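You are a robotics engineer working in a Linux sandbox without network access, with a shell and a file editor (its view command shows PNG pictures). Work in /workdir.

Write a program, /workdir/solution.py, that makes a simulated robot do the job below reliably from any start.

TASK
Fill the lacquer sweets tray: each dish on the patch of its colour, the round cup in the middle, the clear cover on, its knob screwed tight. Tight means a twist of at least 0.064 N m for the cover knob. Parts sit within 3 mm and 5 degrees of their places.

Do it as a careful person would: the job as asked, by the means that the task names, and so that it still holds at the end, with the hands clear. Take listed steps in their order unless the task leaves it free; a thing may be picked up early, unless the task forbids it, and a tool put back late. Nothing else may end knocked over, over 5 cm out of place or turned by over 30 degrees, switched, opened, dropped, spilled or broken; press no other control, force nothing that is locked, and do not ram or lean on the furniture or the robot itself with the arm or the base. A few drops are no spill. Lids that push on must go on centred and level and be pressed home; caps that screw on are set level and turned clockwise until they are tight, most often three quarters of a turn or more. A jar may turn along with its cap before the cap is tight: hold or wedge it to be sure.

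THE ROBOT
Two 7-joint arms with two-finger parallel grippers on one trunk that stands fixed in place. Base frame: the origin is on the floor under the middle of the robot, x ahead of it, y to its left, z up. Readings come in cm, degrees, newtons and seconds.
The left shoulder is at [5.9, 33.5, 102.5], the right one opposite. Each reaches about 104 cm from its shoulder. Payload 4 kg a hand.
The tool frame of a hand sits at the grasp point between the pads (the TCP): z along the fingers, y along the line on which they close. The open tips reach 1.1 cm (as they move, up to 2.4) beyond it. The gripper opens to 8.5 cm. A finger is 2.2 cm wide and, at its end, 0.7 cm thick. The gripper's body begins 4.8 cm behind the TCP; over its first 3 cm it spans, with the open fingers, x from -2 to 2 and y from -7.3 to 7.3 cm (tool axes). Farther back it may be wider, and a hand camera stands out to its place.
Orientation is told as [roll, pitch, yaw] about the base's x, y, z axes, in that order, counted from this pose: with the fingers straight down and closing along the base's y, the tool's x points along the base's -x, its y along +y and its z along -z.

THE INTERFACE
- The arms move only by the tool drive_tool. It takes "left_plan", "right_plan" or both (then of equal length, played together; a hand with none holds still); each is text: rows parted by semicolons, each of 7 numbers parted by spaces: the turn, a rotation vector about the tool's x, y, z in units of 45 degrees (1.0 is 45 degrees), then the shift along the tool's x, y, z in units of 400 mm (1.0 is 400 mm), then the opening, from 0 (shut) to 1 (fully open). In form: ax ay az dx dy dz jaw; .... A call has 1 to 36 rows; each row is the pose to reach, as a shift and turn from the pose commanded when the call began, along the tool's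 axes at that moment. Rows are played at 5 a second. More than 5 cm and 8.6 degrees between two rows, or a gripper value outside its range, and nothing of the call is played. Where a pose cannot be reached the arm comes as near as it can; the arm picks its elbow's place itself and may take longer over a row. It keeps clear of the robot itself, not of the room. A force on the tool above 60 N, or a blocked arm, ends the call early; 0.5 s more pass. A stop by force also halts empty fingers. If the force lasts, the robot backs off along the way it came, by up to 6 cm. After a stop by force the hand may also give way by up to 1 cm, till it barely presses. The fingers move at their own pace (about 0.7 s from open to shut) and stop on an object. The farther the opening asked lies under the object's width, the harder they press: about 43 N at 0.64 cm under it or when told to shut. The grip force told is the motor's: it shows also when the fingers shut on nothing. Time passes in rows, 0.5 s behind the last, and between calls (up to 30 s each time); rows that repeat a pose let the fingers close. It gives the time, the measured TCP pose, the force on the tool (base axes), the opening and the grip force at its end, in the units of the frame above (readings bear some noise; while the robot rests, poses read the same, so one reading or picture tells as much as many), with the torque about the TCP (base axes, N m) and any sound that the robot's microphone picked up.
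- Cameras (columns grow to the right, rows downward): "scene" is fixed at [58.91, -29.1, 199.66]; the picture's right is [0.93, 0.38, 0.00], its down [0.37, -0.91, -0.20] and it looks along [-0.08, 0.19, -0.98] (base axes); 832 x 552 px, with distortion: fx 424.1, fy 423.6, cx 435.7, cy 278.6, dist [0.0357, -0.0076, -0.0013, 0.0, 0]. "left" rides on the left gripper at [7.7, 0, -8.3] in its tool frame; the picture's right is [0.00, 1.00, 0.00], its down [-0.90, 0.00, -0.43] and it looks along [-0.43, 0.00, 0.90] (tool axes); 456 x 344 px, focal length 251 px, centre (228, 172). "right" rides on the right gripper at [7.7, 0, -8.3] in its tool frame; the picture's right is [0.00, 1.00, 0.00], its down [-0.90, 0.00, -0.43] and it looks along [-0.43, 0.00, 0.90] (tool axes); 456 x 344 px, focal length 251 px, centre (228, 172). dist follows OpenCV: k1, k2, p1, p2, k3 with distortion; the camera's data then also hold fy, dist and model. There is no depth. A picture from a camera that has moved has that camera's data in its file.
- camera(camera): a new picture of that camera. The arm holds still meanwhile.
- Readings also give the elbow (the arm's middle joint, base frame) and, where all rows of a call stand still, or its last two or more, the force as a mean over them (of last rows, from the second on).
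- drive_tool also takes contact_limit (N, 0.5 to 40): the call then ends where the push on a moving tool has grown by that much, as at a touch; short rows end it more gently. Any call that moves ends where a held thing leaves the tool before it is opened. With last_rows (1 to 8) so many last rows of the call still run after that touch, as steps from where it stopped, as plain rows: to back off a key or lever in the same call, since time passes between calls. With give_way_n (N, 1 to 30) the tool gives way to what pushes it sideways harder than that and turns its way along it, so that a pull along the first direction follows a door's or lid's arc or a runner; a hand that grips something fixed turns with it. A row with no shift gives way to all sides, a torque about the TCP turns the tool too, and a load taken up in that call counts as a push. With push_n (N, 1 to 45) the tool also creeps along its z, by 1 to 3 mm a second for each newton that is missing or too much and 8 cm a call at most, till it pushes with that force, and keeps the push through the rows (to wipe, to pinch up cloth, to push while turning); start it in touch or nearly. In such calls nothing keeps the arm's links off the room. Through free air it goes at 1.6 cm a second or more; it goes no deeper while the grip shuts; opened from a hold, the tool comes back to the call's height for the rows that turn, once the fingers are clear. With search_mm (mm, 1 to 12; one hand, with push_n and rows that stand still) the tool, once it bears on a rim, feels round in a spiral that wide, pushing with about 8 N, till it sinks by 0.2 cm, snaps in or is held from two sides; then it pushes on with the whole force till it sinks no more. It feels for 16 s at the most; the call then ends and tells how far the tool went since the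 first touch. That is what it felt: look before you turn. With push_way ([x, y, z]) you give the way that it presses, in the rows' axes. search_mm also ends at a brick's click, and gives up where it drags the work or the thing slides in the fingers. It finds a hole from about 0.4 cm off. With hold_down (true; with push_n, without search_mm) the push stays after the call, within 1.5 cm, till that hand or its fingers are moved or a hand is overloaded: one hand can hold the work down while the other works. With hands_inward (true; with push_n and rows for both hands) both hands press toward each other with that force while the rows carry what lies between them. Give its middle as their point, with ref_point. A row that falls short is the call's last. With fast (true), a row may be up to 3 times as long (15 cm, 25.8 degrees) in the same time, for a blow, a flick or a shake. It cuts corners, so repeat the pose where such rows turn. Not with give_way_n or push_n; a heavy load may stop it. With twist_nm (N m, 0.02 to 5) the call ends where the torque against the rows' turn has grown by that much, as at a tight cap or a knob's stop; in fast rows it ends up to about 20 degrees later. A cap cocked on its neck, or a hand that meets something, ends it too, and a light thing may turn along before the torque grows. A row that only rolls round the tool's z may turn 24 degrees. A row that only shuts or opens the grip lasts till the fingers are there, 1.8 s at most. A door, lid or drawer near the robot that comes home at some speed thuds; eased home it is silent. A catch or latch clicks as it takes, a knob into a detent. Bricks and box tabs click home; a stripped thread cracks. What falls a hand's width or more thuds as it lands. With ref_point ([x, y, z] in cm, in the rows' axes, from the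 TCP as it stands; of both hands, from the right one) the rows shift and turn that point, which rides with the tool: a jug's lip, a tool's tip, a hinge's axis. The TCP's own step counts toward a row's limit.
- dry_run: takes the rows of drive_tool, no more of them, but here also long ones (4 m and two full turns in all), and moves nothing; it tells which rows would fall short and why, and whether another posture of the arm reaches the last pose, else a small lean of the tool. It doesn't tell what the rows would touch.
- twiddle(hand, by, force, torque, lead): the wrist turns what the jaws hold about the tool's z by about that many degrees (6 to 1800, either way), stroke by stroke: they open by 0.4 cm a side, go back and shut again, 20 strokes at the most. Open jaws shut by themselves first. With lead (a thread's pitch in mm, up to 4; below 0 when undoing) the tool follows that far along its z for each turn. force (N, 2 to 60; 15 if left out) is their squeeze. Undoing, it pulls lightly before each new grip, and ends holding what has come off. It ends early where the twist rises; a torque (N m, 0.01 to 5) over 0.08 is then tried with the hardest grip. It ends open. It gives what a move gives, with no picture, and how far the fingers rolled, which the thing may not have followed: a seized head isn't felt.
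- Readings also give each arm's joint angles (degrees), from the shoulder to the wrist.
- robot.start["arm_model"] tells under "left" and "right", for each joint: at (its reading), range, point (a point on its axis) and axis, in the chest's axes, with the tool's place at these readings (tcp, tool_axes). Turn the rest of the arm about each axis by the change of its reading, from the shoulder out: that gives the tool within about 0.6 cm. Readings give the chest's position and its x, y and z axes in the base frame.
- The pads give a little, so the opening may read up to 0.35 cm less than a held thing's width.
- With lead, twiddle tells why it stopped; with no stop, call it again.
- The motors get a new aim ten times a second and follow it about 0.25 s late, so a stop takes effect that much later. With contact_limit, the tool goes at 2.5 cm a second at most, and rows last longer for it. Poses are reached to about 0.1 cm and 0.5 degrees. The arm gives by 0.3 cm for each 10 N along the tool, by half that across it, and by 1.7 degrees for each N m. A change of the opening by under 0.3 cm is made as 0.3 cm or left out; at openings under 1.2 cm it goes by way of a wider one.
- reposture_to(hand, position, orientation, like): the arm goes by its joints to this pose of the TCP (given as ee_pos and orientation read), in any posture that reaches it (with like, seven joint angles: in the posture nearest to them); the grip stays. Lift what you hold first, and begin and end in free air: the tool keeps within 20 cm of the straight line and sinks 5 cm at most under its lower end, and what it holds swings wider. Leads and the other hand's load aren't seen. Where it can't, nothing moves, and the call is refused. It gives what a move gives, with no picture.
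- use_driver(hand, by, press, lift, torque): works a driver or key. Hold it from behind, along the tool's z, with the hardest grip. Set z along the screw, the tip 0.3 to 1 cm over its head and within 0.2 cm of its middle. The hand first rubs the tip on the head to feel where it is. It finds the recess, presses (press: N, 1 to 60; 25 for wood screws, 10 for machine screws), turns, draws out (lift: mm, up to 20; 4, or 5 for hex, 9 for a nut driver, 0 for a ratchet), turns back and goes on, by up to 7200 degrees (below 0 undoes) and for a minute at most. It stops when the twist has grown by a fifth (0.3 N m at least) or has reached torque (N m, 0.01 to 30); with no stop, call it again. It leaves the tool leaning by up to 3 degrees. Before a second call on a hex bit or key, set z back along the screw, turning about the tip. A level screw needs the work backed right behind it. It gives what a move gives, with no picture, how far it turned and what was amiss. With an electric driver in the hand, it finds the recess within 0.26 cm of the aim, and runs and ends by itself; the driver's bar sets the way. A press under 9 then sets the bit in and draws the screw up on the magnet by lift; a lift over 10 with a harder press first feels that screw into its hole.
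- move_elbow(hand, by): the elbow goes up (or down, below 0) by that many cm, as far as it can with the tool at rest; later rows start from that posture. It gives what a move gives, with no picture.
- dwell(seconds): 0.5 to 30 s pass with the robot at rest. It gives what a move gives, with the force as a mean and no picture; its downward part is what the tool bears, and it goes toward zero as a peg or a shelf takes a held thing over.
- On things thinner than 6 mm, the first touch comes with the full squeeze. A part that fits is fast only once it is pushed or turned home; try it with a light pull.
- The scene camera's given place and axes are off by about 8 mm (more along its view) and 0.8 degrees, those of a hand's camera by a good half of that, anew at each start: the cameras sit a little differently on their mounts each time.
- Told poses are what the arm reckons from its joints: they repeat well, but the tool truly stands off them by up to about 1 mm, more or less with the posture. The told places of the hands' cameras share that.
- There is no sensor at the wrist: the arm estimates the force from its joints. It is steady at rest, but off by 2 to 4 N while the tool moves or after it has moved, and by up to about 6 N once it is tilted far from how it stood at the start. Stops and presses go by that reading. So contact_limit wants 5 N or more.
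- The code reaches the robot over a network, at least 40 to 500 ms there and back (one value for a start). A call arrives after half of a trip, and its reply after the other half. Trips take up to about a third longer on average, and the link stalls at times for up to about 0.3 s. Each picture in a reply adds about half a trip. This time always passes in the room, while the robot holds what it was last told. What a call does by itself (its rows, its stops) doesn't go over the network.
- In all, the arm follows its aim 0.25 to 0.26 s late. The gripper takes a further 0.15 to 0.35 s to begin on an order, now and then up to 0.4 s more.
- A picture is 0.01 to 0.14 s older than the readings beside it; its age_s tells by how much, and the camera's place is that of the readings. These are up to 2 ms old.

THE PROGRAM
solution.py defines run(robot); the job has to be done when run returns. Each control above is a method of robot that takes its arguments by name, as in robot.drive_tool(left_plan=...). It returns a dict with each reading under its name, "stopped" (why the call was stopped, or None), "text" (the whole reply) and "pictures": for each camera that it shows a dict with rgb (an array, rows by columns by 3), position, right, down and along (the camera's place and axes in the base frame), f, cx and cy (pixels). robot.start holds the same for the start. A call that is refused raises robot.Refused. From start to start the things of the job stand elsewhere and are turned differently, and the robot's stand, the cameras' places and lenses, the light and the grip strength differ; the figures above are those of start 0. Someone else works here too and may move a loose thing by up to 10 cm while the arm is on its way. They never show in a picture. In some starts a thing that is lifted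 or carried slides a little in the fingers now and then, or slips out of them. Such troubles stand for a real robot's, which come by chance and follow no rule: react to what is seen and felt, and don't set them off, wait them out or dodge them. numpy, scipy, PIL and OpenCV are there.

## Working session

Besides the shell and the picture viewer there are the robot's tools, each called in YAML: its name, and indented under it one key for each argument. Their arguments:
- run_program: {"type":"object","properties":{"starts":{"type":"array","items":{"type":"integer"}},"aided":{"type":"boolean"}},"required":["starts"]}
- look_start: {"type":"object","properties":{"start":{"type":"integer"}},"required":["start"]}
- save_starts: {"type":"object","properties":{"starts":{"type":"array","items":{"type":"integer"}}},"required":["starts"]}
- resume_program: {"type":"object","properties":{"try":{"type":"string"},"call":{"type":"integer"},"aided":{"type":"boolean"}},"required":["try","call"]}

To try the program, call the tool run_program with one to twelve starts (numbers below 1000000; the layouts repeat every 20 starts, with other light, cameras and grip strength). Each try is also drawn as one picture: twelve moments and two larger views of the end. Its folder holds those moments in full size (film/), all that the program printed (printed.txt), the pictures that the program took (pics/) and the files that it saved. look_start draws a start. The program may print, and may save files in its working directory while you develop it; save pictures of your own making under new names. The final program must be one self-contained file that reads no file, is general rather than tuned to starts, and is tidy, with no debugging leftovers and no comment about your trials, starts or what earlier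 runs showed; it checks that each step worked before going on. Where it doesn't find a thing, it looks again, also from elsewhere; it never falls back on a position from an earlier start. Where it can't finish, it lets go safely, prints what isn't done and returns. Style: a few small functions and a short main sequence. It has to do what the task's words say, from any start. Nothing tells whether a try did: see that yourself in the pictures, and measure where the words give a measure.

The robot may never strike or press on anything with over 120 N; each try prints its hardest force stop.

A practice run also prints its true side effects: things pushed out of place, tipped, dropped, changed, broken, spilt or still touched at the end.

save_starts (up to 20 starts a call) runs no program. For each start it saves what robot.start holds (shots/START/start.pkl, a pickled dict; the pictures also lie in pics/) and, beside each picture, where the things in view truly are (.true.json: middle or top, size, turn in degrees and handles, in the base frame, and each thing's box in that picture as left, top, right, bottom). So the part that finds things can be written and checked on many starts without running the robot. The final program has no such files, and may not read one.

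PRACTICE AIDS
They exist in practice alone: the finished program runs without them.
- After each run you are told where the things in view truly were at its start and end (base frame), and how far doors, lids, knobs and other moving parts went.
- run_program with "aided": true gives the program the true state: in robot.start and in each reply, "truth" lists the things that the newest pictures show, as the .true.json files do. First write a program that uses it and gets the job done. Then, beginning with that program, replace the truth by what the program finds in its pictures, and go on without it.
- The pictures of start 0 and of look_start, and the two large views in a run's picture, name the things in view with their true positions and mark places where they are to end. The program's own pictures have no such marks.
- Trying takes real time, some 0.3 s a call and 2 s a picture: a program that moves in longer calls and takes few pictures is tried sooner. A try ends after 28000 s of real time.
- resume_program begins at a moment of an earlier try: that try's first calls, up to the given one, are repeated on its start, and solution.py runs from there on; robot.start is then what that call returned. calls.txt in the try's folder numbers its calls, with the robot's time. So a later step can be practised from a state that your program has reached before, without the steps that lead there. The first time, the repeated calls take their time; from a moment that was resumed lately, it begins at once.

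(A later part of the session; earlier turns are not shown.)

```bash
cd /workdir; ls; cat build.sh; wc -l src/*.py; cat src/a_geometry.py src/b_vision.py
```

```text
b1.py
b2.py
b3.py
b4.py
b4x.py
b5.py
b6.py
build.sh
clean.py
col.py
dev.py
ex1.py
ex2.py
ex3.py
ex3b.py
ex4.py
hm.py
lib0.py
m2.py
m3.py
m4.py
m5.npy
m5b.npy
meas.py
mkresume.py
pics
rep.py
runs
sheet.py
shots
solution.py
src
src_014
src_019
start0
t1.py
t10.py
t11.py
t12.py
t13.py
t14.py
t15.py
t16.py
t17.py
t18.py
t19.py
t2.py
t20.py
t21.py
t22.py
t23.py
t24.py
t3.py
t4.py
t5.py
t6.py
t7.py
t8.py
t9.py
tune.py
v
#!/bin/bash
cd /workdir; cat src/[a-y]_*.py > clean.py
if [ "$1" = clean ]; then cp clean.py solution.py; else cat clean.py src/z_debug.py > solution.py; fi
python -c "exec(open('solution.py').read())" && wc -l clean.py
  255 src/a_geometry.py
  149 src/b_vision.py
  116 src/c_hand.py
  104 src/d_table.py
  154 src/e_travel.py
  318 src/f_job.py
   83 src/z_debug.py
 1179 total
"""Fill the lacquer sweets tray, put its cover on and screw the knob tight.

Each hand calibrates its camera on the tray. Parts are found by fitting their outlines to the hand
cameras' pictures: before each grip, in the hand, and again after they are set down.
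Lengths are in cm and angles in degrees. A pose is a 4x4 matrix; a thing's origin is under its middle.
"""
import contextlib
import itertools
from collections import namedtuple
from operator import itemgetter

import cv2
import numpy as np
from numpy.linalg import inv, norm
from scipy import ndimage
from scipy.optimize import least_squares
from scipy.spatial import cKDTree
from scipy.spatial.transform import Rotation

TABLE = 82.0        # height of the table top
FLOOR = 0.8         # the tray's floor, and the ledge that bears the cover, over the table
BOSS = 5.27         # the brass disc that bears the knob, over the cover's foot
STUD = 6.0          # the tip of the threaded stud, over the cover's foot
MID = 5.73          # from the tray's middle to the middle of a dish
SURE = .55          # the share of a thing's edges that must agree with a close view
PATCHES = ('red', 'yellow', 'green', 'pink', 'blue', 'purple')      # anticlockwise round the tray
COLOURS = {         # hue, its spread, and chroma, with the table taken as white
    'red': (1, 12, .55), 'yellow': (46, 9, .65), 'green': (127, 28, .30), 'pink': (336, 16, .35),
    'blue': (222, 18, .48), 'purple': (268, 20, .38), 'brass': (36, 12, .30), 'date': (13, 14, .18)}


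class Trouble(Exception):
    """A step cannot be done."""


# ---------------------------------------------------------------- poses

DOWN = np.diag([-1., 1, -1, 1])     # the tool's axes with the fingers straight down


def frame(shift=(0, 0, 0), turn=(0, 0, 0)):
    pose = np.eye(4)
    pose[:3, :3] = cv2.Rodrigues(np.radians(np.array(turn, float)))[0]
    pose[:3, 3] = shift
    return pose


def upright(x, y, z, yaw=0.):
    return frame((x, y, z), (0, 0, yaw))


def apply(pose, points):
    return np.asarray(points) @ pose[:3, :3].T + pose[:3, 3]


def raised(pose, height):
    return upright(0, 0, height) @ pose


def turn_of(pose):
    return Rotation.from_matrix(pose[:3, :3]).as_rotvec(degrees=True)


def yaw_of(pose):
    return np.degrees(np.arctan2(pose[1, 0] - pose[0, 1], pose[0, 0] + pose[1, 1]))


def tilt_of(pose):
    return np.degrees(np.arccos(np.clip(pose[2, 2], -1, 1)))


def apart(pose, other):
    """The level distance between two poses."""
    return norm(pose[:2, 3] - other[:2, 3])


def wrap(angle):
    return (angle + 180) % 360 - 180


def unit(vectors):
    return vectors / norm(vectors, axis=-1, keepdims=True)


# ---------------------------------------------------------------- shapes

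# Points on an outline, with the colour on their left. An edge shows only while the wall under or
# over it faces the camera by a cosine between low and high.
Edges = namedtuple('Edges', 'at along colour low high')
RIM, FOOT, PAINTED = (-1, .05), (.25, 1), (-1, 1)


def arc(radius, start=0, end=360, count=48):
    angles = np.radians(np.linspace(start, end, count + 1))
    return radius * np.c_[np.cos(angles), np.sin(angles)]


def sector(inner, outer, gap):
    """The four sides of a sixth of a ring, set in by gap from the dividing lines."""
    near, far = (30 - np.degrees(np.arcsin(gap / radius)) for radius in (inner, outer))
    back, front = arc(outer, -far, far, 22), arc(inner, near, -near, 8)
    sides = [back, np.linspace(back[-1], front[0], 17), front, np.linspace(front[-1], back[0], 17)]
    return [side[1:-1] - (MID, 0) for side in sides]


def outline(lines, height, colour, facing, hole=False):
    lines = [line[::-1] if hole else line for line in lines]
    at = np.vstack([(line[1:] + line[:-1]) / 2 for line in lines])
    along = unit(np.vstack([np.diff(line, axis=0) for line in lines]))
    full = lambda value: np.full(len(at), value)
    return Edges(np.c_[at, full(height)], np.c_[along, full(0)], full(colour), *map(full, facing))


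def join(*parts):
    return Edges(*map(np.concatenate, zip(*parts)))


def moved(edges, pose):
    return edges._replace(at=apply(pose, edges.at), along=edges.along @ pose[:3, :3].T)


def only(edges, chosen):
    return Edges(*(column[chosen] for column in edges))


def prism(points, low, high):
    return np.vstack([np.c_[points, np.full(len(points), z)] for z in np.linspace(low, high, int(high - low) + 2)])


class Thing:
    """edges: what is fitted; key: the height of the edges searched for; body: points on its surface;
    width and grip: where the pads hold it, and their tips' height over its foot;
    seat: its place in the tray; rest: its pose in the tray, while it sits on its seat."""
    LEANS = (0,)        # the ways in which it can lie once it has been touched

    def __init__(self, name, edges, key, body, width=None, grip=None, seat=None, is_round=True):
        self.name, self.edges, self.key, self.body, self.opaque = name, edges, key, body, body
        self.width, self.grip, self.seat, self.is_round = width, grip, seat, is_round
        self.pose, self.rest, self.lean, self.touched = None, None, 0, False

    radius = property(lambda self: norm(self.body[:, :2], axis=1).max())
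    height = property(lambda self: self.body[:, 2].max())
    sure = property(lambda self: SURE if self.radius > 6 else SURE + .2)

    def lay(self, lean):
        return self

    def seen_from(self, eye):
        return self.edges

    def credit(self, view, pose):
        return 1.


class Turned(Thing):
    """A round thing that can fall over; its outline is its silhouette. PROFILE is its radius by height,
    and PIVOT the height on its axis that stays over the origin."""

    def __init__(self, name, width, seat=None):
        super().__init__(name, None, None, None, width, seat=seat)
        self.lay(0)

    def lay(self, lean):
        """Take it to lean by this much, its top toward +y."""
        rings = [np.c_[arc(radius, count=24)[1:], np.full(24, z - self.PIVOT)] for radius, z in self.PROFILE]
        rings = apply(frame(turn=(-lean, 0, 0)), rings)
        self.lean, self.is_round, self.rings = lean, lean % 180 == 0, rings - (0, 0, rings[..., 2].min())
        self.body = self.opaque = self.rings.reshape(-1, 3)
        self.edges = self.seen_from(np.array([0, .01, 99]))
        self.key, self.grip = self.edges.at[0, 2], self.width / 2 - .6 if lean else self.GRIP
        return self

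    def seen_from(self, eye):
        middle = self.body.mean(axis=0)
        way = unit(eye - middle)
        plane = frame(middle, unit(np.cross((0, 0, 1), way)) * np.degrees(np.arccos(way[2])))
        local, mask = apply(inv(plane), self.rings), np.zeros((500, 500), np.uint8)
        spots = local[..., :2] / (1 - local[..., 2:] / norm(eye - middle)) * 50 + 250
        for pair in zip(spots, spots[1:]):
            cv2.fillConvexPoly(mask, cv2.convexHull(np.vstack(pair).round().astype(np.int32)), 1)
        contour = cv2.findContours(mask, cv2.RETR_EXTERNAL, cv2.CHAIN_APPROX_NONE)[0][0][::-7, 0]
        return moved(outline([(contour - 250) / 50], 0, self.COLOUR, PAINTED), plane)


class Knob(Turned):
    PROFILE = ((1.1, 0), (1.1, .2), (.6, .55), (.6, 1.), (1.49, 1.45), (1.49, 2.6), (1.1, 2.9), (0, 3.05))
    COLOUR, PIVOT, GRIP, LEANS = 'brass', 2., .9, (0, 73, 90, 180)


class Cup(Turned):
    PROFILE = [(2.88, z) for z in np.linspace(0, 4.4, 6)]
    COLOUR, PIVOT, GRIP, LEANS = 'china', 2.2, 3.25, (0, 90, -90, 180)
    MOUTH = join(outline([arc(2.88)], 4.4, 'white', RIM), outline([arc(2.57)], 4.4, 'date', FOOT),
                 outline([arc(2.57)], 4.4, 'white', (.1, 1), hole=True))

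    def seen_from(self, eye):
        return super().seen_from(eye) if self.lean else self.MOUTH

    def credit(self, view, pose):
        """A fallen cup's end that faces the camera must be dark if it is the mouth, and pale if it is the foot."""
        if not self.lean:
            return 1.
        foot, mouth = apply(pose, self.rings[[0, -1]])
        for end, other in ((foot, mouth), (mouth, foot)):
            middle = end.mean(axis=0)
            if unit(view.eye[:3, 3] - middle) @ unit(middle - other.mean(axis=0)) > .15:
                dark = sample(view.value, view.project((end + middle) / 2)[None]).mean() < .75
                return 1. if dark == (end is mouth) else .3
        return .85


def seat_of(colour):
    return upright(0, 0, FLOOR, 60 * PATCHES.index(colour)) @ upright(MID, 0, 0)


def make_dish(colour):
    outer, inner = sector(3.11, 8.55, .26), sector(3.40, 8.26, .55)
    edges = join(outline(outer, 3., colour, RIM), outline(inner, 3., colour, RIM, hole=True))
    return Thing(colour + ' dish', edges, 3., prism(np.vstack(outer)[::2] * 1.04, 0, 3.), 5.64, 1.6, seat_of(colour), False)


def make_cover():
    outer, inner, disc = [arc(9.45, count=64)], [arc(9.09, count=64)], [arc(1.37)]
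    edges = join(outline(outer, .55, 'brass', RIM), outline(outer, .1, 'brass', (.05, 1)),
                 outline(inner, .1, 'brass', (.05, 1), hole=True), outline(inner, .55, 'brass', RIM, hole=True),
                 outline([arc(9.41, count=96)], 3.7, 'glass', (-.35, .05)),
                 outline(disc, BOSS, 'brass', RIM), outline(disc, 4.81, 'brass', (.05, 1)))
    boss = prism(arc(1.4, count=12), 4.8, STUD)
    body = np.vstack([prism(arc(9.4), 0, 3.8), prism(arc(7, count=24), 4.7, 4.7), prism(arc(4, count=16), 5, 5), boss])
    cover = Thing('cover', edges, .3, body, 2.95, BOSS + 1.3, upright(0, 0, FLOOR))
    cover.opaque = boss[boss[:, 2] < BOSS + .2]
    return cover


def add_knob(cover, knob):
    """From now on the knob is the cover's handle."""
    on_stud = upright(0, 0, BOSS + .2)
    head = join(outline([arc(1.52)], 2.58, 'brass', RIM), outline([arc(1.48)], 1.45, 'brass', (.05, .35)))
    cover.edges = join(only(cover.edges, cover.edges.at[:, 2] < 4), moved(head, on_stud))
    cover.opaque = apply(on_stud, knob.body)
    cover.body = np.vstack([cover.body, cover.opaque])


def tray_edges(dishes):
    """The tray's outline, its bare patches, and the rims of the dishes that are in it."""
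    parts = [outline([arc(9.68, count=96)], .75, 'black', (-.4, .15)), outline([arc(9., count=96)], 1.93, 'black', (-1, -.6)),
             outline([arc(9.68, count=96)], .05, 'black', (.45, 1))]
    for colour, dish in zip(PATCHES, dishes):
        patch = outline(sector(3.96, 7.8, .77), .05, colour, PAINTED)
        parts.append(moved(patch, dish.seat) if dish.rest is None else moved(dish.edges, dish.rest))
    return join(*parts)


def make_tray(dishes):
    return Thing('tray', tray_edges(dishes), FLOOR, prism(arc(9.5), 0, 2.), is_round=False)


# ---------------------------------------------------------------- seeing

FLAT = (9, 9, 0, 0, 0, 90)          # how freely a fit may shift and turn a thing that stands on a known level
HELD = (9, 9, 1.5, .3, .3, 90)      # ... one that may have slid between the pads
LOOSE = (9, 9, 1.5, 15, 15, 90)     # ... and one that may lie anyhow


def tip_length(width):
    """How far the finger tips reach beyond the TCP at this opening."""
    return np.sqrt(5.71 ** 2 - (width / 2 - .49) ** 2) - 3.25


def finger_hulls(width):
    pad = [(1.1, 0, 0), (1.1, .8, 0), (1.1, 1.4, 2), (1.1, 0, 4), (1.1, 1.6, 4)]
    link = [(1.5, 1, 3.6), (1.5, 3, 4.6), (2, 4.5, 7.2), (2, -.5, 7), (1.5, 0, 4)]
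    return [np.array([(front * x, side * (width / 2 + y), z - tip_length(width)) for x, y, z in part for front in (-1, 1)])
            for part in (pad, link) for side in (-1, 1)]


def sample(image, spots):
    spots = spots.astype(np.float32)
    return cv2.remap(image, spots[..., 0], spots[..., 1], cv2.INTER_LINEAR)


class View:
    """A picture from a hand's camera, white-balanced on the table."""

    def __init__(self, picture, hand):
        rgb = cv2.GaussianBlur(picture['rgb'].astype(np.float32), (0, 0), .6)
        bright = rgb.max(axis=2)
        pale = (rgb.min(axis=2) > .7 * bright) & (bright > .5 * np.percentile(bright, 95))
        self.rgb = rgb / (np.median(rgb[pale], axis=0) if pale.any() else np.float32(160))
        self.hue, saturation, self.value = cv2.split(cv2.cvtColor(self.rgb, cv2.COLOR_RGB2HSV))
        self.chroma = saturation * self.value
        self.focal, self.centre = picture['f'], np.array([picture['cx'], picture['cy']]) - .5
        self.tool, self.eye, self.width, self.layers = hand.pose, hand.pose @ hand.camera, hand.width, {}

    def project(self, points):
        local = (points - self.eye[:3, 3]) @ self.eye[:3, :3]
        return local[..., :2] / np.maximum(local[..., 2:], .5) * self.focal + self.centre

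    def likeness(self, colour):
        """How strongly each pixel shows a colour: about 1 on it, 0 off it."""
        if colour not in self.layers:
            if colour == 'black':
                layer = np.clip(1.5 - 1.6 * self.value - 2 * self.chroma, 0, 1)
            elif colour == 'glass':
                layer = np.clip(2.2 - 2 * self.value - 6 * self.chroma, 0, 1.2)
            elif colour == 'white':
                layer = np.clip(self.value - 2 * self.chroma, 0, 1.5) ** 3
            elif colour == 'china':
                layer = np.clip(self.value - self.chroma, 0, 1.2) ** 8
            else:
                hue, spread, chroma = COLOURS[colour]
                strength = self.chroma / chroma
                layer = np.exp(-(wrap(self.hue - hue) / spread) ** 2) * np.clip(np.minimum(strength, 3.2 - 1.2 * strength), 0, 1.2)
            self.layers[colour] = layer.astype(np.float32)
        return self.layers[colour]

    def cover_heights(self, things):
        """For each pixel, the height under which the fingers or these things may hide what is there."""
        heights = np.zeros(self.value.shape, np.float32)
        hulls = sorted((apply(thing.pose, thing.opaque) for thing in things), key=lambda hull: hull[:, 2].max())
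        tops = [hull[:, 2].max() - .4 for hull in hulls] + [999] * 4
        for hull, top in zip(hulls + [apply(self.tool, hull) for hull in finger_hulls(self.width)], tops):
            cv2.fillConvexPoly(heights, cv2.convexHull(self.project(hull).round().astype(np.int32)), float(top))
        heights[[0, -1]] = heights[:, [0, -1]] = 999
        return cv2.dilate(heights, np.ones((7, 7)))


def shows(edges, view, heights):
    """Which of these edges (in the base frame) face the camera, and which of those are in plain sight."""
    facing = (np.cross(edges.along, (0, 0, 1)) * unit(view.eye[:3, 3] - edges.at)).sum(axis=1)
    facing = (facing >= edges.low) & (facing <= edges.high)
    column, row = np.clip(view.project(edges.at).round(), 0, np.array(heights.shape[::-1]) - 1).astype(int).T
    return facing, facing & (edges.at[:, 2] > heights[row, column])


def match(edges, view, reach):
    """Search reach pixels across each edge for its step in colour: the spots, their normals, and which were found."""
    spots = view.project(edges.at)
    normals = unit(view.project(edges.at + .01 * edges.along) - spots)[:, ::-1] * (-1, 1)
    steps = np.arange(-int(2 * reach) - 4, int(2 * reach) + 5) / 2
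    scan = spots[:, None] + normals[:, None] * steps[:, None]
    rgb, like = sample(view.rgb, scan), np.zeros(scan.shape[:2], np.float32)
    for colour in np.unique(edges.colour):
        like[edges.colour == colour] = sample(view.likeness(colour), scan[edges.colour == colour])
    slope = norm(rgb[:, 5:-1] - rgb[:, 1:-5], axis=2)
    before, here, after = slope[:, :-2], slope[:, 1:-1], slope[:, 2:]
    inside, outside, steps = like[:, 1:-7], like[:, 7:-1], steps[4:-4]
    good = (here >= before) & (here > after) & (here > .04) & (inside > 1.25 * outside + .08)
    merit = good * np.sqrt(here * np.abs(inside - outside)) * np.exp(-(steps / reach) ** 2)
    best = np.arange(len(spots)), merit.argmax(axis=1)
    between = .25 * (before - after)[best] / np.minimum((before - 2 * here + after)[best], -1e-6)
    return spots + normals * (steps[best[1]] + np.clip(between, -.5, .5))[:, None], normals, good[best]


def fit(view, thing, start, heights, freedom=FLAT, reach=.5):
    """Fit a thing's edges to a view from a pose within reach cm: the pose, and the share of edges that agree."""
    freedom = np.array(freedom, float) * (1, 1, 1, 1, 1, not thing.is_round)
    free, change = np.flatnonzero(freedom), np.zeros(6)
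    posed = lambda change: start @ frame(change[:3], change[3:])
    pixels = view.focal / norm(start[:3, 3] - view.eye[:3, 3])
    for radius in np.geomspace(max(reach * pixels, 2.), 2., 7):
        edges = thing.seen_from(apply(inv(posed(change)), view.eye[:3, 3]))
        facing, seen = shows(moved(edges, posed(change)), view, heights)
        if seen.sum() < max(15, .25 * facing.sum()):
            return start, 0.
        edges = only(edges, seen)
        spots, normals, found = match(moved(edges, posed(change)), view, radius)
        misses = lambda change: ((view.project(apply(posed(change), edges.at)) - spots) * normals).sum(axis=1)
        slopes = np.array([misses(change + .01 * np.eye(6)[k]) - misses(change) for k in free]).T / .01
        for _ in range(3):
            weighted = slopes.T * found / (1 + (misses(change) / (.25 * radius)) ** 2)
            stiffness = 2. / freedom[free] ** 2
            change[free] -= np.linalg.solve(weighted @ slopes + np.diag(stiffness), weighted @ misses(change) + stiffness * change[free])
    agree = found & (np.abs(misses(change)) < max(.9, .07 * pixels))
    groups = [agree[edges.colour == colour] for colour in np.unique(edges.colour)]
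    shares = [max(group.mean(), .03) for group in groups if len(group) >= 8] or [.03]
    in_sight = min(1, seen.sum() / facing.sum() + .4)
    return posed(change), np.exp(np.mean(np.log(shares))) * in_sight * thing.credit(view, posed(change))


def guesses(view, thing, level, count=4, cell=.2):
    """The likeliest poses of a thing standing on a level: its outline matched against the view seen from above."""
    middle = view.eye[:3, 3] + view.eye[:3, 2] * (level - view.eye[2, 3]) / view.eye[2, 2]
    span = np.arange(-1, 1, cell / (view.eye[2, 3] - level)) * (view.eye[2, 3] - level)
    grid = np.stack(np.meshgrid(middle[0] + span, middle[1] + span, [level + thing.key], indexing='ij'), -1)[:, :, 0]
    edges = only(thing.edges, np.abs(thing.edges.at[:, 2] - thing.key) < .3)
    layers = {colour: cv2.GaussianBlur(sample(view.likeness(colour), view.project(grid)), (0, 0), .7) for colour in set(edges.colour)}
    half, peaks = int(thing.radius / cell) + 6, []
    nearness = 1 if thing.pose is None else .3 + 1 / (1 + (norm(grid[..., :2] - thing.pose[:2, 3], axis=2) / 12) ** 2)
    for yaw in np.arange(0, 360, 360 if thing.is_round else 8):
        turned, response = moved(edges, upright(0, 0, 0, yaw)), 0
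        for colour, layer in layers.items():
            part, kernel = only(turned, turned.colour == colour), np.zeros((2 * half + 1,) * 2, np.float32)
            for offset, weight in ((.12, 1), (-.3, -1)):
                spots = (part.at + offset * np.cross((0, 0, 1), part.along))[:, :2] / cell + half
                np.add.at(kernel, tuple(spots.round().astype(int).T), weight)
            response = response + nearness * cv2.filter2D(layer, -1, kernel, borderType=cv2.BORDER_CONSTANT)
        tops = np.argwhere((response == cv2.dilate(response, np.ones((9, 9)))) & (response > max(.5 * response.max(), 3)))
        peaks += [(response[i, j], *grid[i, j, :2], yaw) for i, j in tops]
    chosen = []
    for _, x, y, yaw in sorted(peaks, reverse=True)[:200]:
        if all(np.hypot(x - a, y - b) > .8 or abs(wrap(yaw - c)) > 20 for a, b, c in chosen):
            chosen.append((x, y, yaw))
    return [upright(x, y, level, yaw) for x, y, yaw in chosen[:count]]
```

```bash
cd /workdir; cat src/c_hand.py src/d_table.py
```

```text
# ---------------------------------------------------------------- the hands

SLACK = 1.0         # how much wider than a thing the fingers open


def between(start, goal, turn=None, step=2.5):
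    """Poses a row apart from start to goal, turning about the vertical by turn, or else the short way."""
    turn = wrap(yaw_of(goal) - yaw_of(start)) if turn is None else turn
    lean, shift = turn_of(goal @ upright(0, 0, 0, -turn) @ inv(start)), goal[:3, 3] - start[:3, 3]
    count = 1 + int(max(norm(shift) / step, (abs(turn) + norm(lean)) / 7.5))
    axes = frame(turn=turn_of(start))
    return [frame(start[:3, 3] + share * shift, share * lean) @ axes @ upright(0, 0, 0, share * turn)
            for share in np.arange(1, count + 1) / count]


def hand_points(width):
    """Points on the underside of a hand: fingers, body and camera."""
    fingers = [(x, side * (width / 2 + y), z - tip_length(width))
               for x in (-1, 1) for side in (-1, 1) for y, z in ((.4, 0), (1., 1.2), (1.4, 3))]
    body = [(x, y, 4.8) for x in (-2, 2) for y in np.linspace(-7.3, 7.3, 7)]
    camera = [(x, y, 6.5) for x in (-10, -7.5, -5, 4) for y in np.linspace(-4.5, 4.5, 5)]
    return np.array(fingers + body + camera)


class Hand:
    """One arm. Its pose has z up, y along the jaws and the camera toward -x; aim is the pose last commanded."""

    def __init__(self, robot, side):
        self.robot, self.side, self.sign = robot, side, 1 if side == 'left' else -1
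        self.shoulder = frame(np.add(robot.start['chest position'], robot.start['arm_model'][side]['point'][1]))
        self.read(robot.start)
        picture, eye = robot.start['pictures'][side], np.eye(4)
        eye[:3] = np.transpose([picture[key] for key in ('right', 'down', 'along', 'position')])
        self.camera = inv(self.pose) @ frame(eye[:3, 3], turn_of(eye))
        self.aim, self.opening, self.load, self.hold = self.pose, 8.5, None, None

    def read(self, reply):
        axes = Rotation.from_euler('xyz', reply[self.side + '_orientation'], degrees=True)
        self.pose = frame(reply[self.side + '_ee_pos'], axes.as_rotvec(degrees=True))
        self.width, self.squeeze, self.stopped = reply[self.side + '_width'], reply[self.side + '_grasp_force'], reply['stopped']
        self.twist = reply[self.side + '_wrist_torque'][2]
        roughly = 170 - reply[self.side + '_joint angles'][6]
        self.wound = roughly + wrap(self.winding(self.pose) - roughly)

    def bearing(self, pose):
        x, y = pose[:2, 3] - self.shoulder[:2, 3]
        return np.degrees(np.arctan2(y, x))

    def winding(self, pose):
        """How far the wrist is wound at a pose; its joint allows 0 to 360 degrees."""
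        return self.sign * (yaw_of(pose) - self.bearing(pose)) % 360

    def station(self, x, y, z, wound):
        """The nearest level pose in reach, with the wrist wound so far."""
        way = np.array([x, y]) - self.shoulder[:2, 3]
        spot = upright(*(self.shoulder[:2, 3] + unit(way) * min(norm(way), np.interp(z, (92, 104, 112), (70.4, 64, 57)))), z)
        return spot @ upright(0, 0, 0, self.bearing(spot) + self.sign * wound)

    def placing(self, goal):
        """The pose that brings the load to a goal. A load held far from level is left so."""
        return goal @ inv(self.hold if tilt_of(self.hold) < 8 else upright(*self.hold[:3, 3], yaw_of(self.hold)))

    def play(self, rows, **guards):
        """Play rows of (turn, shift) in the hand's axes, and notice if the load is gone."""
        plan = ';'.join(' '.join(f'{value:.5f}' for value in (*(DOWN[:3, :3] @ turn / 45), *(DOWN[:3, :3] @ shift / 40), self.opening / 8.5))
                        for turn, shift in rows)
        try:
            self.read(self.robot.drive_tool(**{self.side + '_plan': plan}, **guards))
        except self.robot.Refused as refusal:
            raise Trouble(f'a move was refused: {refusal}')
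        self.aim = self.aim @ frame(*rows[-1][::-1])
        error = inv(self.aim) @ self.pose
        trust = 1 if self.stopped or norm(error[:3, 3]) > .25 or norm(turn_of(error)) > 1.5 else .25
        self.aim = self.aim @ frame(trust * error[:3, 3], trust * turn_of(error))
        if self.load:
            self.load.pose = self.pose @ self.hold
            if self.squeeze < 6:
                lost, self.load = self.load, None
                raise Trouble(f'the {lost.name} slipped out of the fingers')

    def follow(self, path, **guards):
        for first in range(0, len(path), 20):
            steps = [inv(self.aim) @ pose for pose in path[first:first + 20]]
            self.play([(turn_of(step), step[:3, 3]) for step in steps], **guards)
            if self.stopped:
                break

    def move(self, goal, step=2., **guards):
        self.follow(between(self.aim, goal, step=step), **guards)

    def rise(self, height):
        self.move(self.aim @ upright(0, 0, height))

    def roll(self, angle, pace=24., wait=0, **guards):
        """Turn clockwise about the fingers' axis; gives how far it went."""
        before, shares = self.wound, np.linspace(0, 1, int(abs(angle) / pace) + 2)[1:]
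        self.play([((0, 0, -angle * share), (0, 0, 0)) for share in np.r_[np.zeros(wait), shares]], **guards)
        return self.sign * (before - self.wound)

    def set_jaws(self, opening):
        self.opening = opening
        self.play([((0, 0, 0), (0, 0, 0))])

    def grip(self, thing):
        opening = self.opening
        self.set_jaws(thing.width - .9)
        if self.squeeze < 10 or not -.45 < self.width - thing.width < .45 + tilt_of(thing.pose) / 25:
            self.set_jaws(opening)
            raise Trouble(f'the fingers missed the {thing.name}')
        self.load, self.hold = thing, inv(self.pose) @ thing.pose

    def release(self):
        thing, self.load = self.load, None
        self.set_jaws(min(max(self.width, thing.width) + SLACK, 8.5))


# ---------------------------------------------------------------- the table

class Table:
    """The hands, the things of the job, and the space that anything else on the table may fill."""

    def __init__(self, robot):
        self.robot, self.hands = robot, [Hand(robot, 'left'), Hand(robot, 'right')]
        self.dishes = [make_dish(colour) for colour in PATCHES]
        self.tray, self.cover = make_tray(self.dishes), make_cover()
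        self.cup, self.knob = Cup('cup', 5.8, upright(0, 0, FLOOR)), Knob('knob', 2.95)
        self.things = [self.tray, *self.dishes, self.cup, self.cover, self.knob]
        self.cells = np.moveaxis(np.mgrid[10:100, -80:80, TABLE:TABLE + 22], 0, -1)
        self.solid, self.mapped = np.ones(self.cells.shape[:3], bool), False

    def others(self, *left_out):
        return [thing for thing in self.things if thing.pose is not None and thing not in left_out]

    def carve(self, view):
        """Whatever lies between the camera and bare table is empty."""
        bare = (view.value > .62) & (view.chroma < .13) & (view.cover_heights(self.others()) == 0)
        spots = view.project(self.cells).reshape(len(self.cells), -1, 2)
        self.solid &= sample(cv2.erode(bare.astype(np.float32), np.ones((3, 3))), spots).reshape(self.solid.shape) < .9

    def top(self):
        """Which cells lie on the table top."""
        labels = ndimage.label(~self.solid[..., 0])[0]
        bare = np.argwhere(labels == np.bincount(labels[labels > 0]).argmax())
        inside = cv2.fillConvexPoly(np.zeros(labels.shape, np.uint8), cv2.convexHull(bare[:, ::-1].astype(np.int32)), 1)
        return inside > 0

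    def obstacles(self, *left_out):
        """A search tree over everything that stands on the table."""
        clouds = [apply(thing.pose, thing.body) for thing in self.others(*left_out)]
        if self.mapped:
            standing = np.logical_and.accumulate(self.solid, axis=2) & ndimage.binary_erosion(self.top(), iterations=2)[..., None]
            clouds.append(self.cells[ndimage.binary_dilation(standing, np.ones((3, 3, 1)))])
        return cKDTree(np.vstack(clouds + [np.zeros((1, 3))]))

    def clear_under(self, thing):
        """A thing of the job explains the cells that it stands on."""
        cloud = cKDTree(apply(thing.pose, np.vstack([thing.body * share for share in np.linspace(0, 1, 8)]))[:, :2])
        self.solid[cloud.query(self.cells[:, :, 0, :2])[0] < 1.5] = False

    def look(self, hand):
        picture = self.robot.camera(camera=hand.side)['pictures'][hand.side]
        view = View(picture, hand)
        if self.mapped:
            self.carve(view)
        return view

    def level_at(self, thing, pose):
        in_tray = thing is not self.tray and self.tray.pose is not None and apart(pose, self.tray.pose) < 8
        return TABLE + FLOOR * in_tray

    def hiding(self, view, thing):
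        """What may hide this thing in a view. The tray hides nothing that stands in it."""
        return view.cover_heights(self.others(thing, self.tray))

    def refit(self, view, thing, start, heights):
        """The best pose near start: standing on the level there or, if that fits far better, lying anyhow."""
        standing = upright(*start[:2, 3], self.level_at(thing, start), yaw_of(start))
        pose, score = fit(view, thing, standing, heights, reach=.8)
        if score < .8 and thing not in (self.tray, self.knob) and thing.pose is not None and apart(start, thing.pose) < 15:
            loose, loose_score = fit(view, thing, start, heights, LOOSE, .8)
            if loose_score > max(score + .2, SURE) and loose[2, 3] > standing[2, 3] - .15:
                return loose, loose_score
        return pose, score

    def search(self, view, thing):
        """The best pose and its score: near the last pose, else on the table, else on top of something."""
        self.tray.edges, heights = tray_edges(self.dishes), self.hiding(view, thing)
        best = (None, 0.) if thing.pose is None else self.refit(view, thing, thing.pose, heights)
        for level in (TABLE,) if thing.pose is None else (TABLE, TABLE + 2.5):
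            if best[1] < thing.sure:
                best = max([best] + [self.refit(view, thing, guess, heights) for guess in guesses(view, thing, level)], key=itemgetter(1))
        return best

    def spot(self, view, thing, enough=SURE):
        """Take a thing's pose from a view, if it shows there; gives its score, or 0."""
        before, leans = thing.lean, thing.LEANS if thing.touched else (0,)
        pose, score, lean = max(((*self.search(view, thing.lay(lean)), lean) for lean in leans), key=itemgetter(1))
        if score < enough:
            thing.lay(before)
            return 0.
        self.put(thing.lay(lean), pose)
        return score

    def rest_of(self, view, thing):
        """How clearly a view shows a thing by its seat, and its pose in the tray, or None if it is off the seat."""
        seat = self.tray.pose @ thing.seat
        pose, score = self.refit(view, thing, seat, self.hiding(view, thing))
        off = inv(seat) @ pose
        if norm(off[:3, 3]) > .28 or tilt_of(off) > 2.5 or abs(yaw_of(off)) > 4:
            return score - .1, None
        return score, thing.seat @ off

    def put(self, thing, pose):
        thing.pose = pose
        if thing is self.tray:
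            for part in self.things:
                if part.rest is not None:
                    part.pose = pose @ part.rest
```

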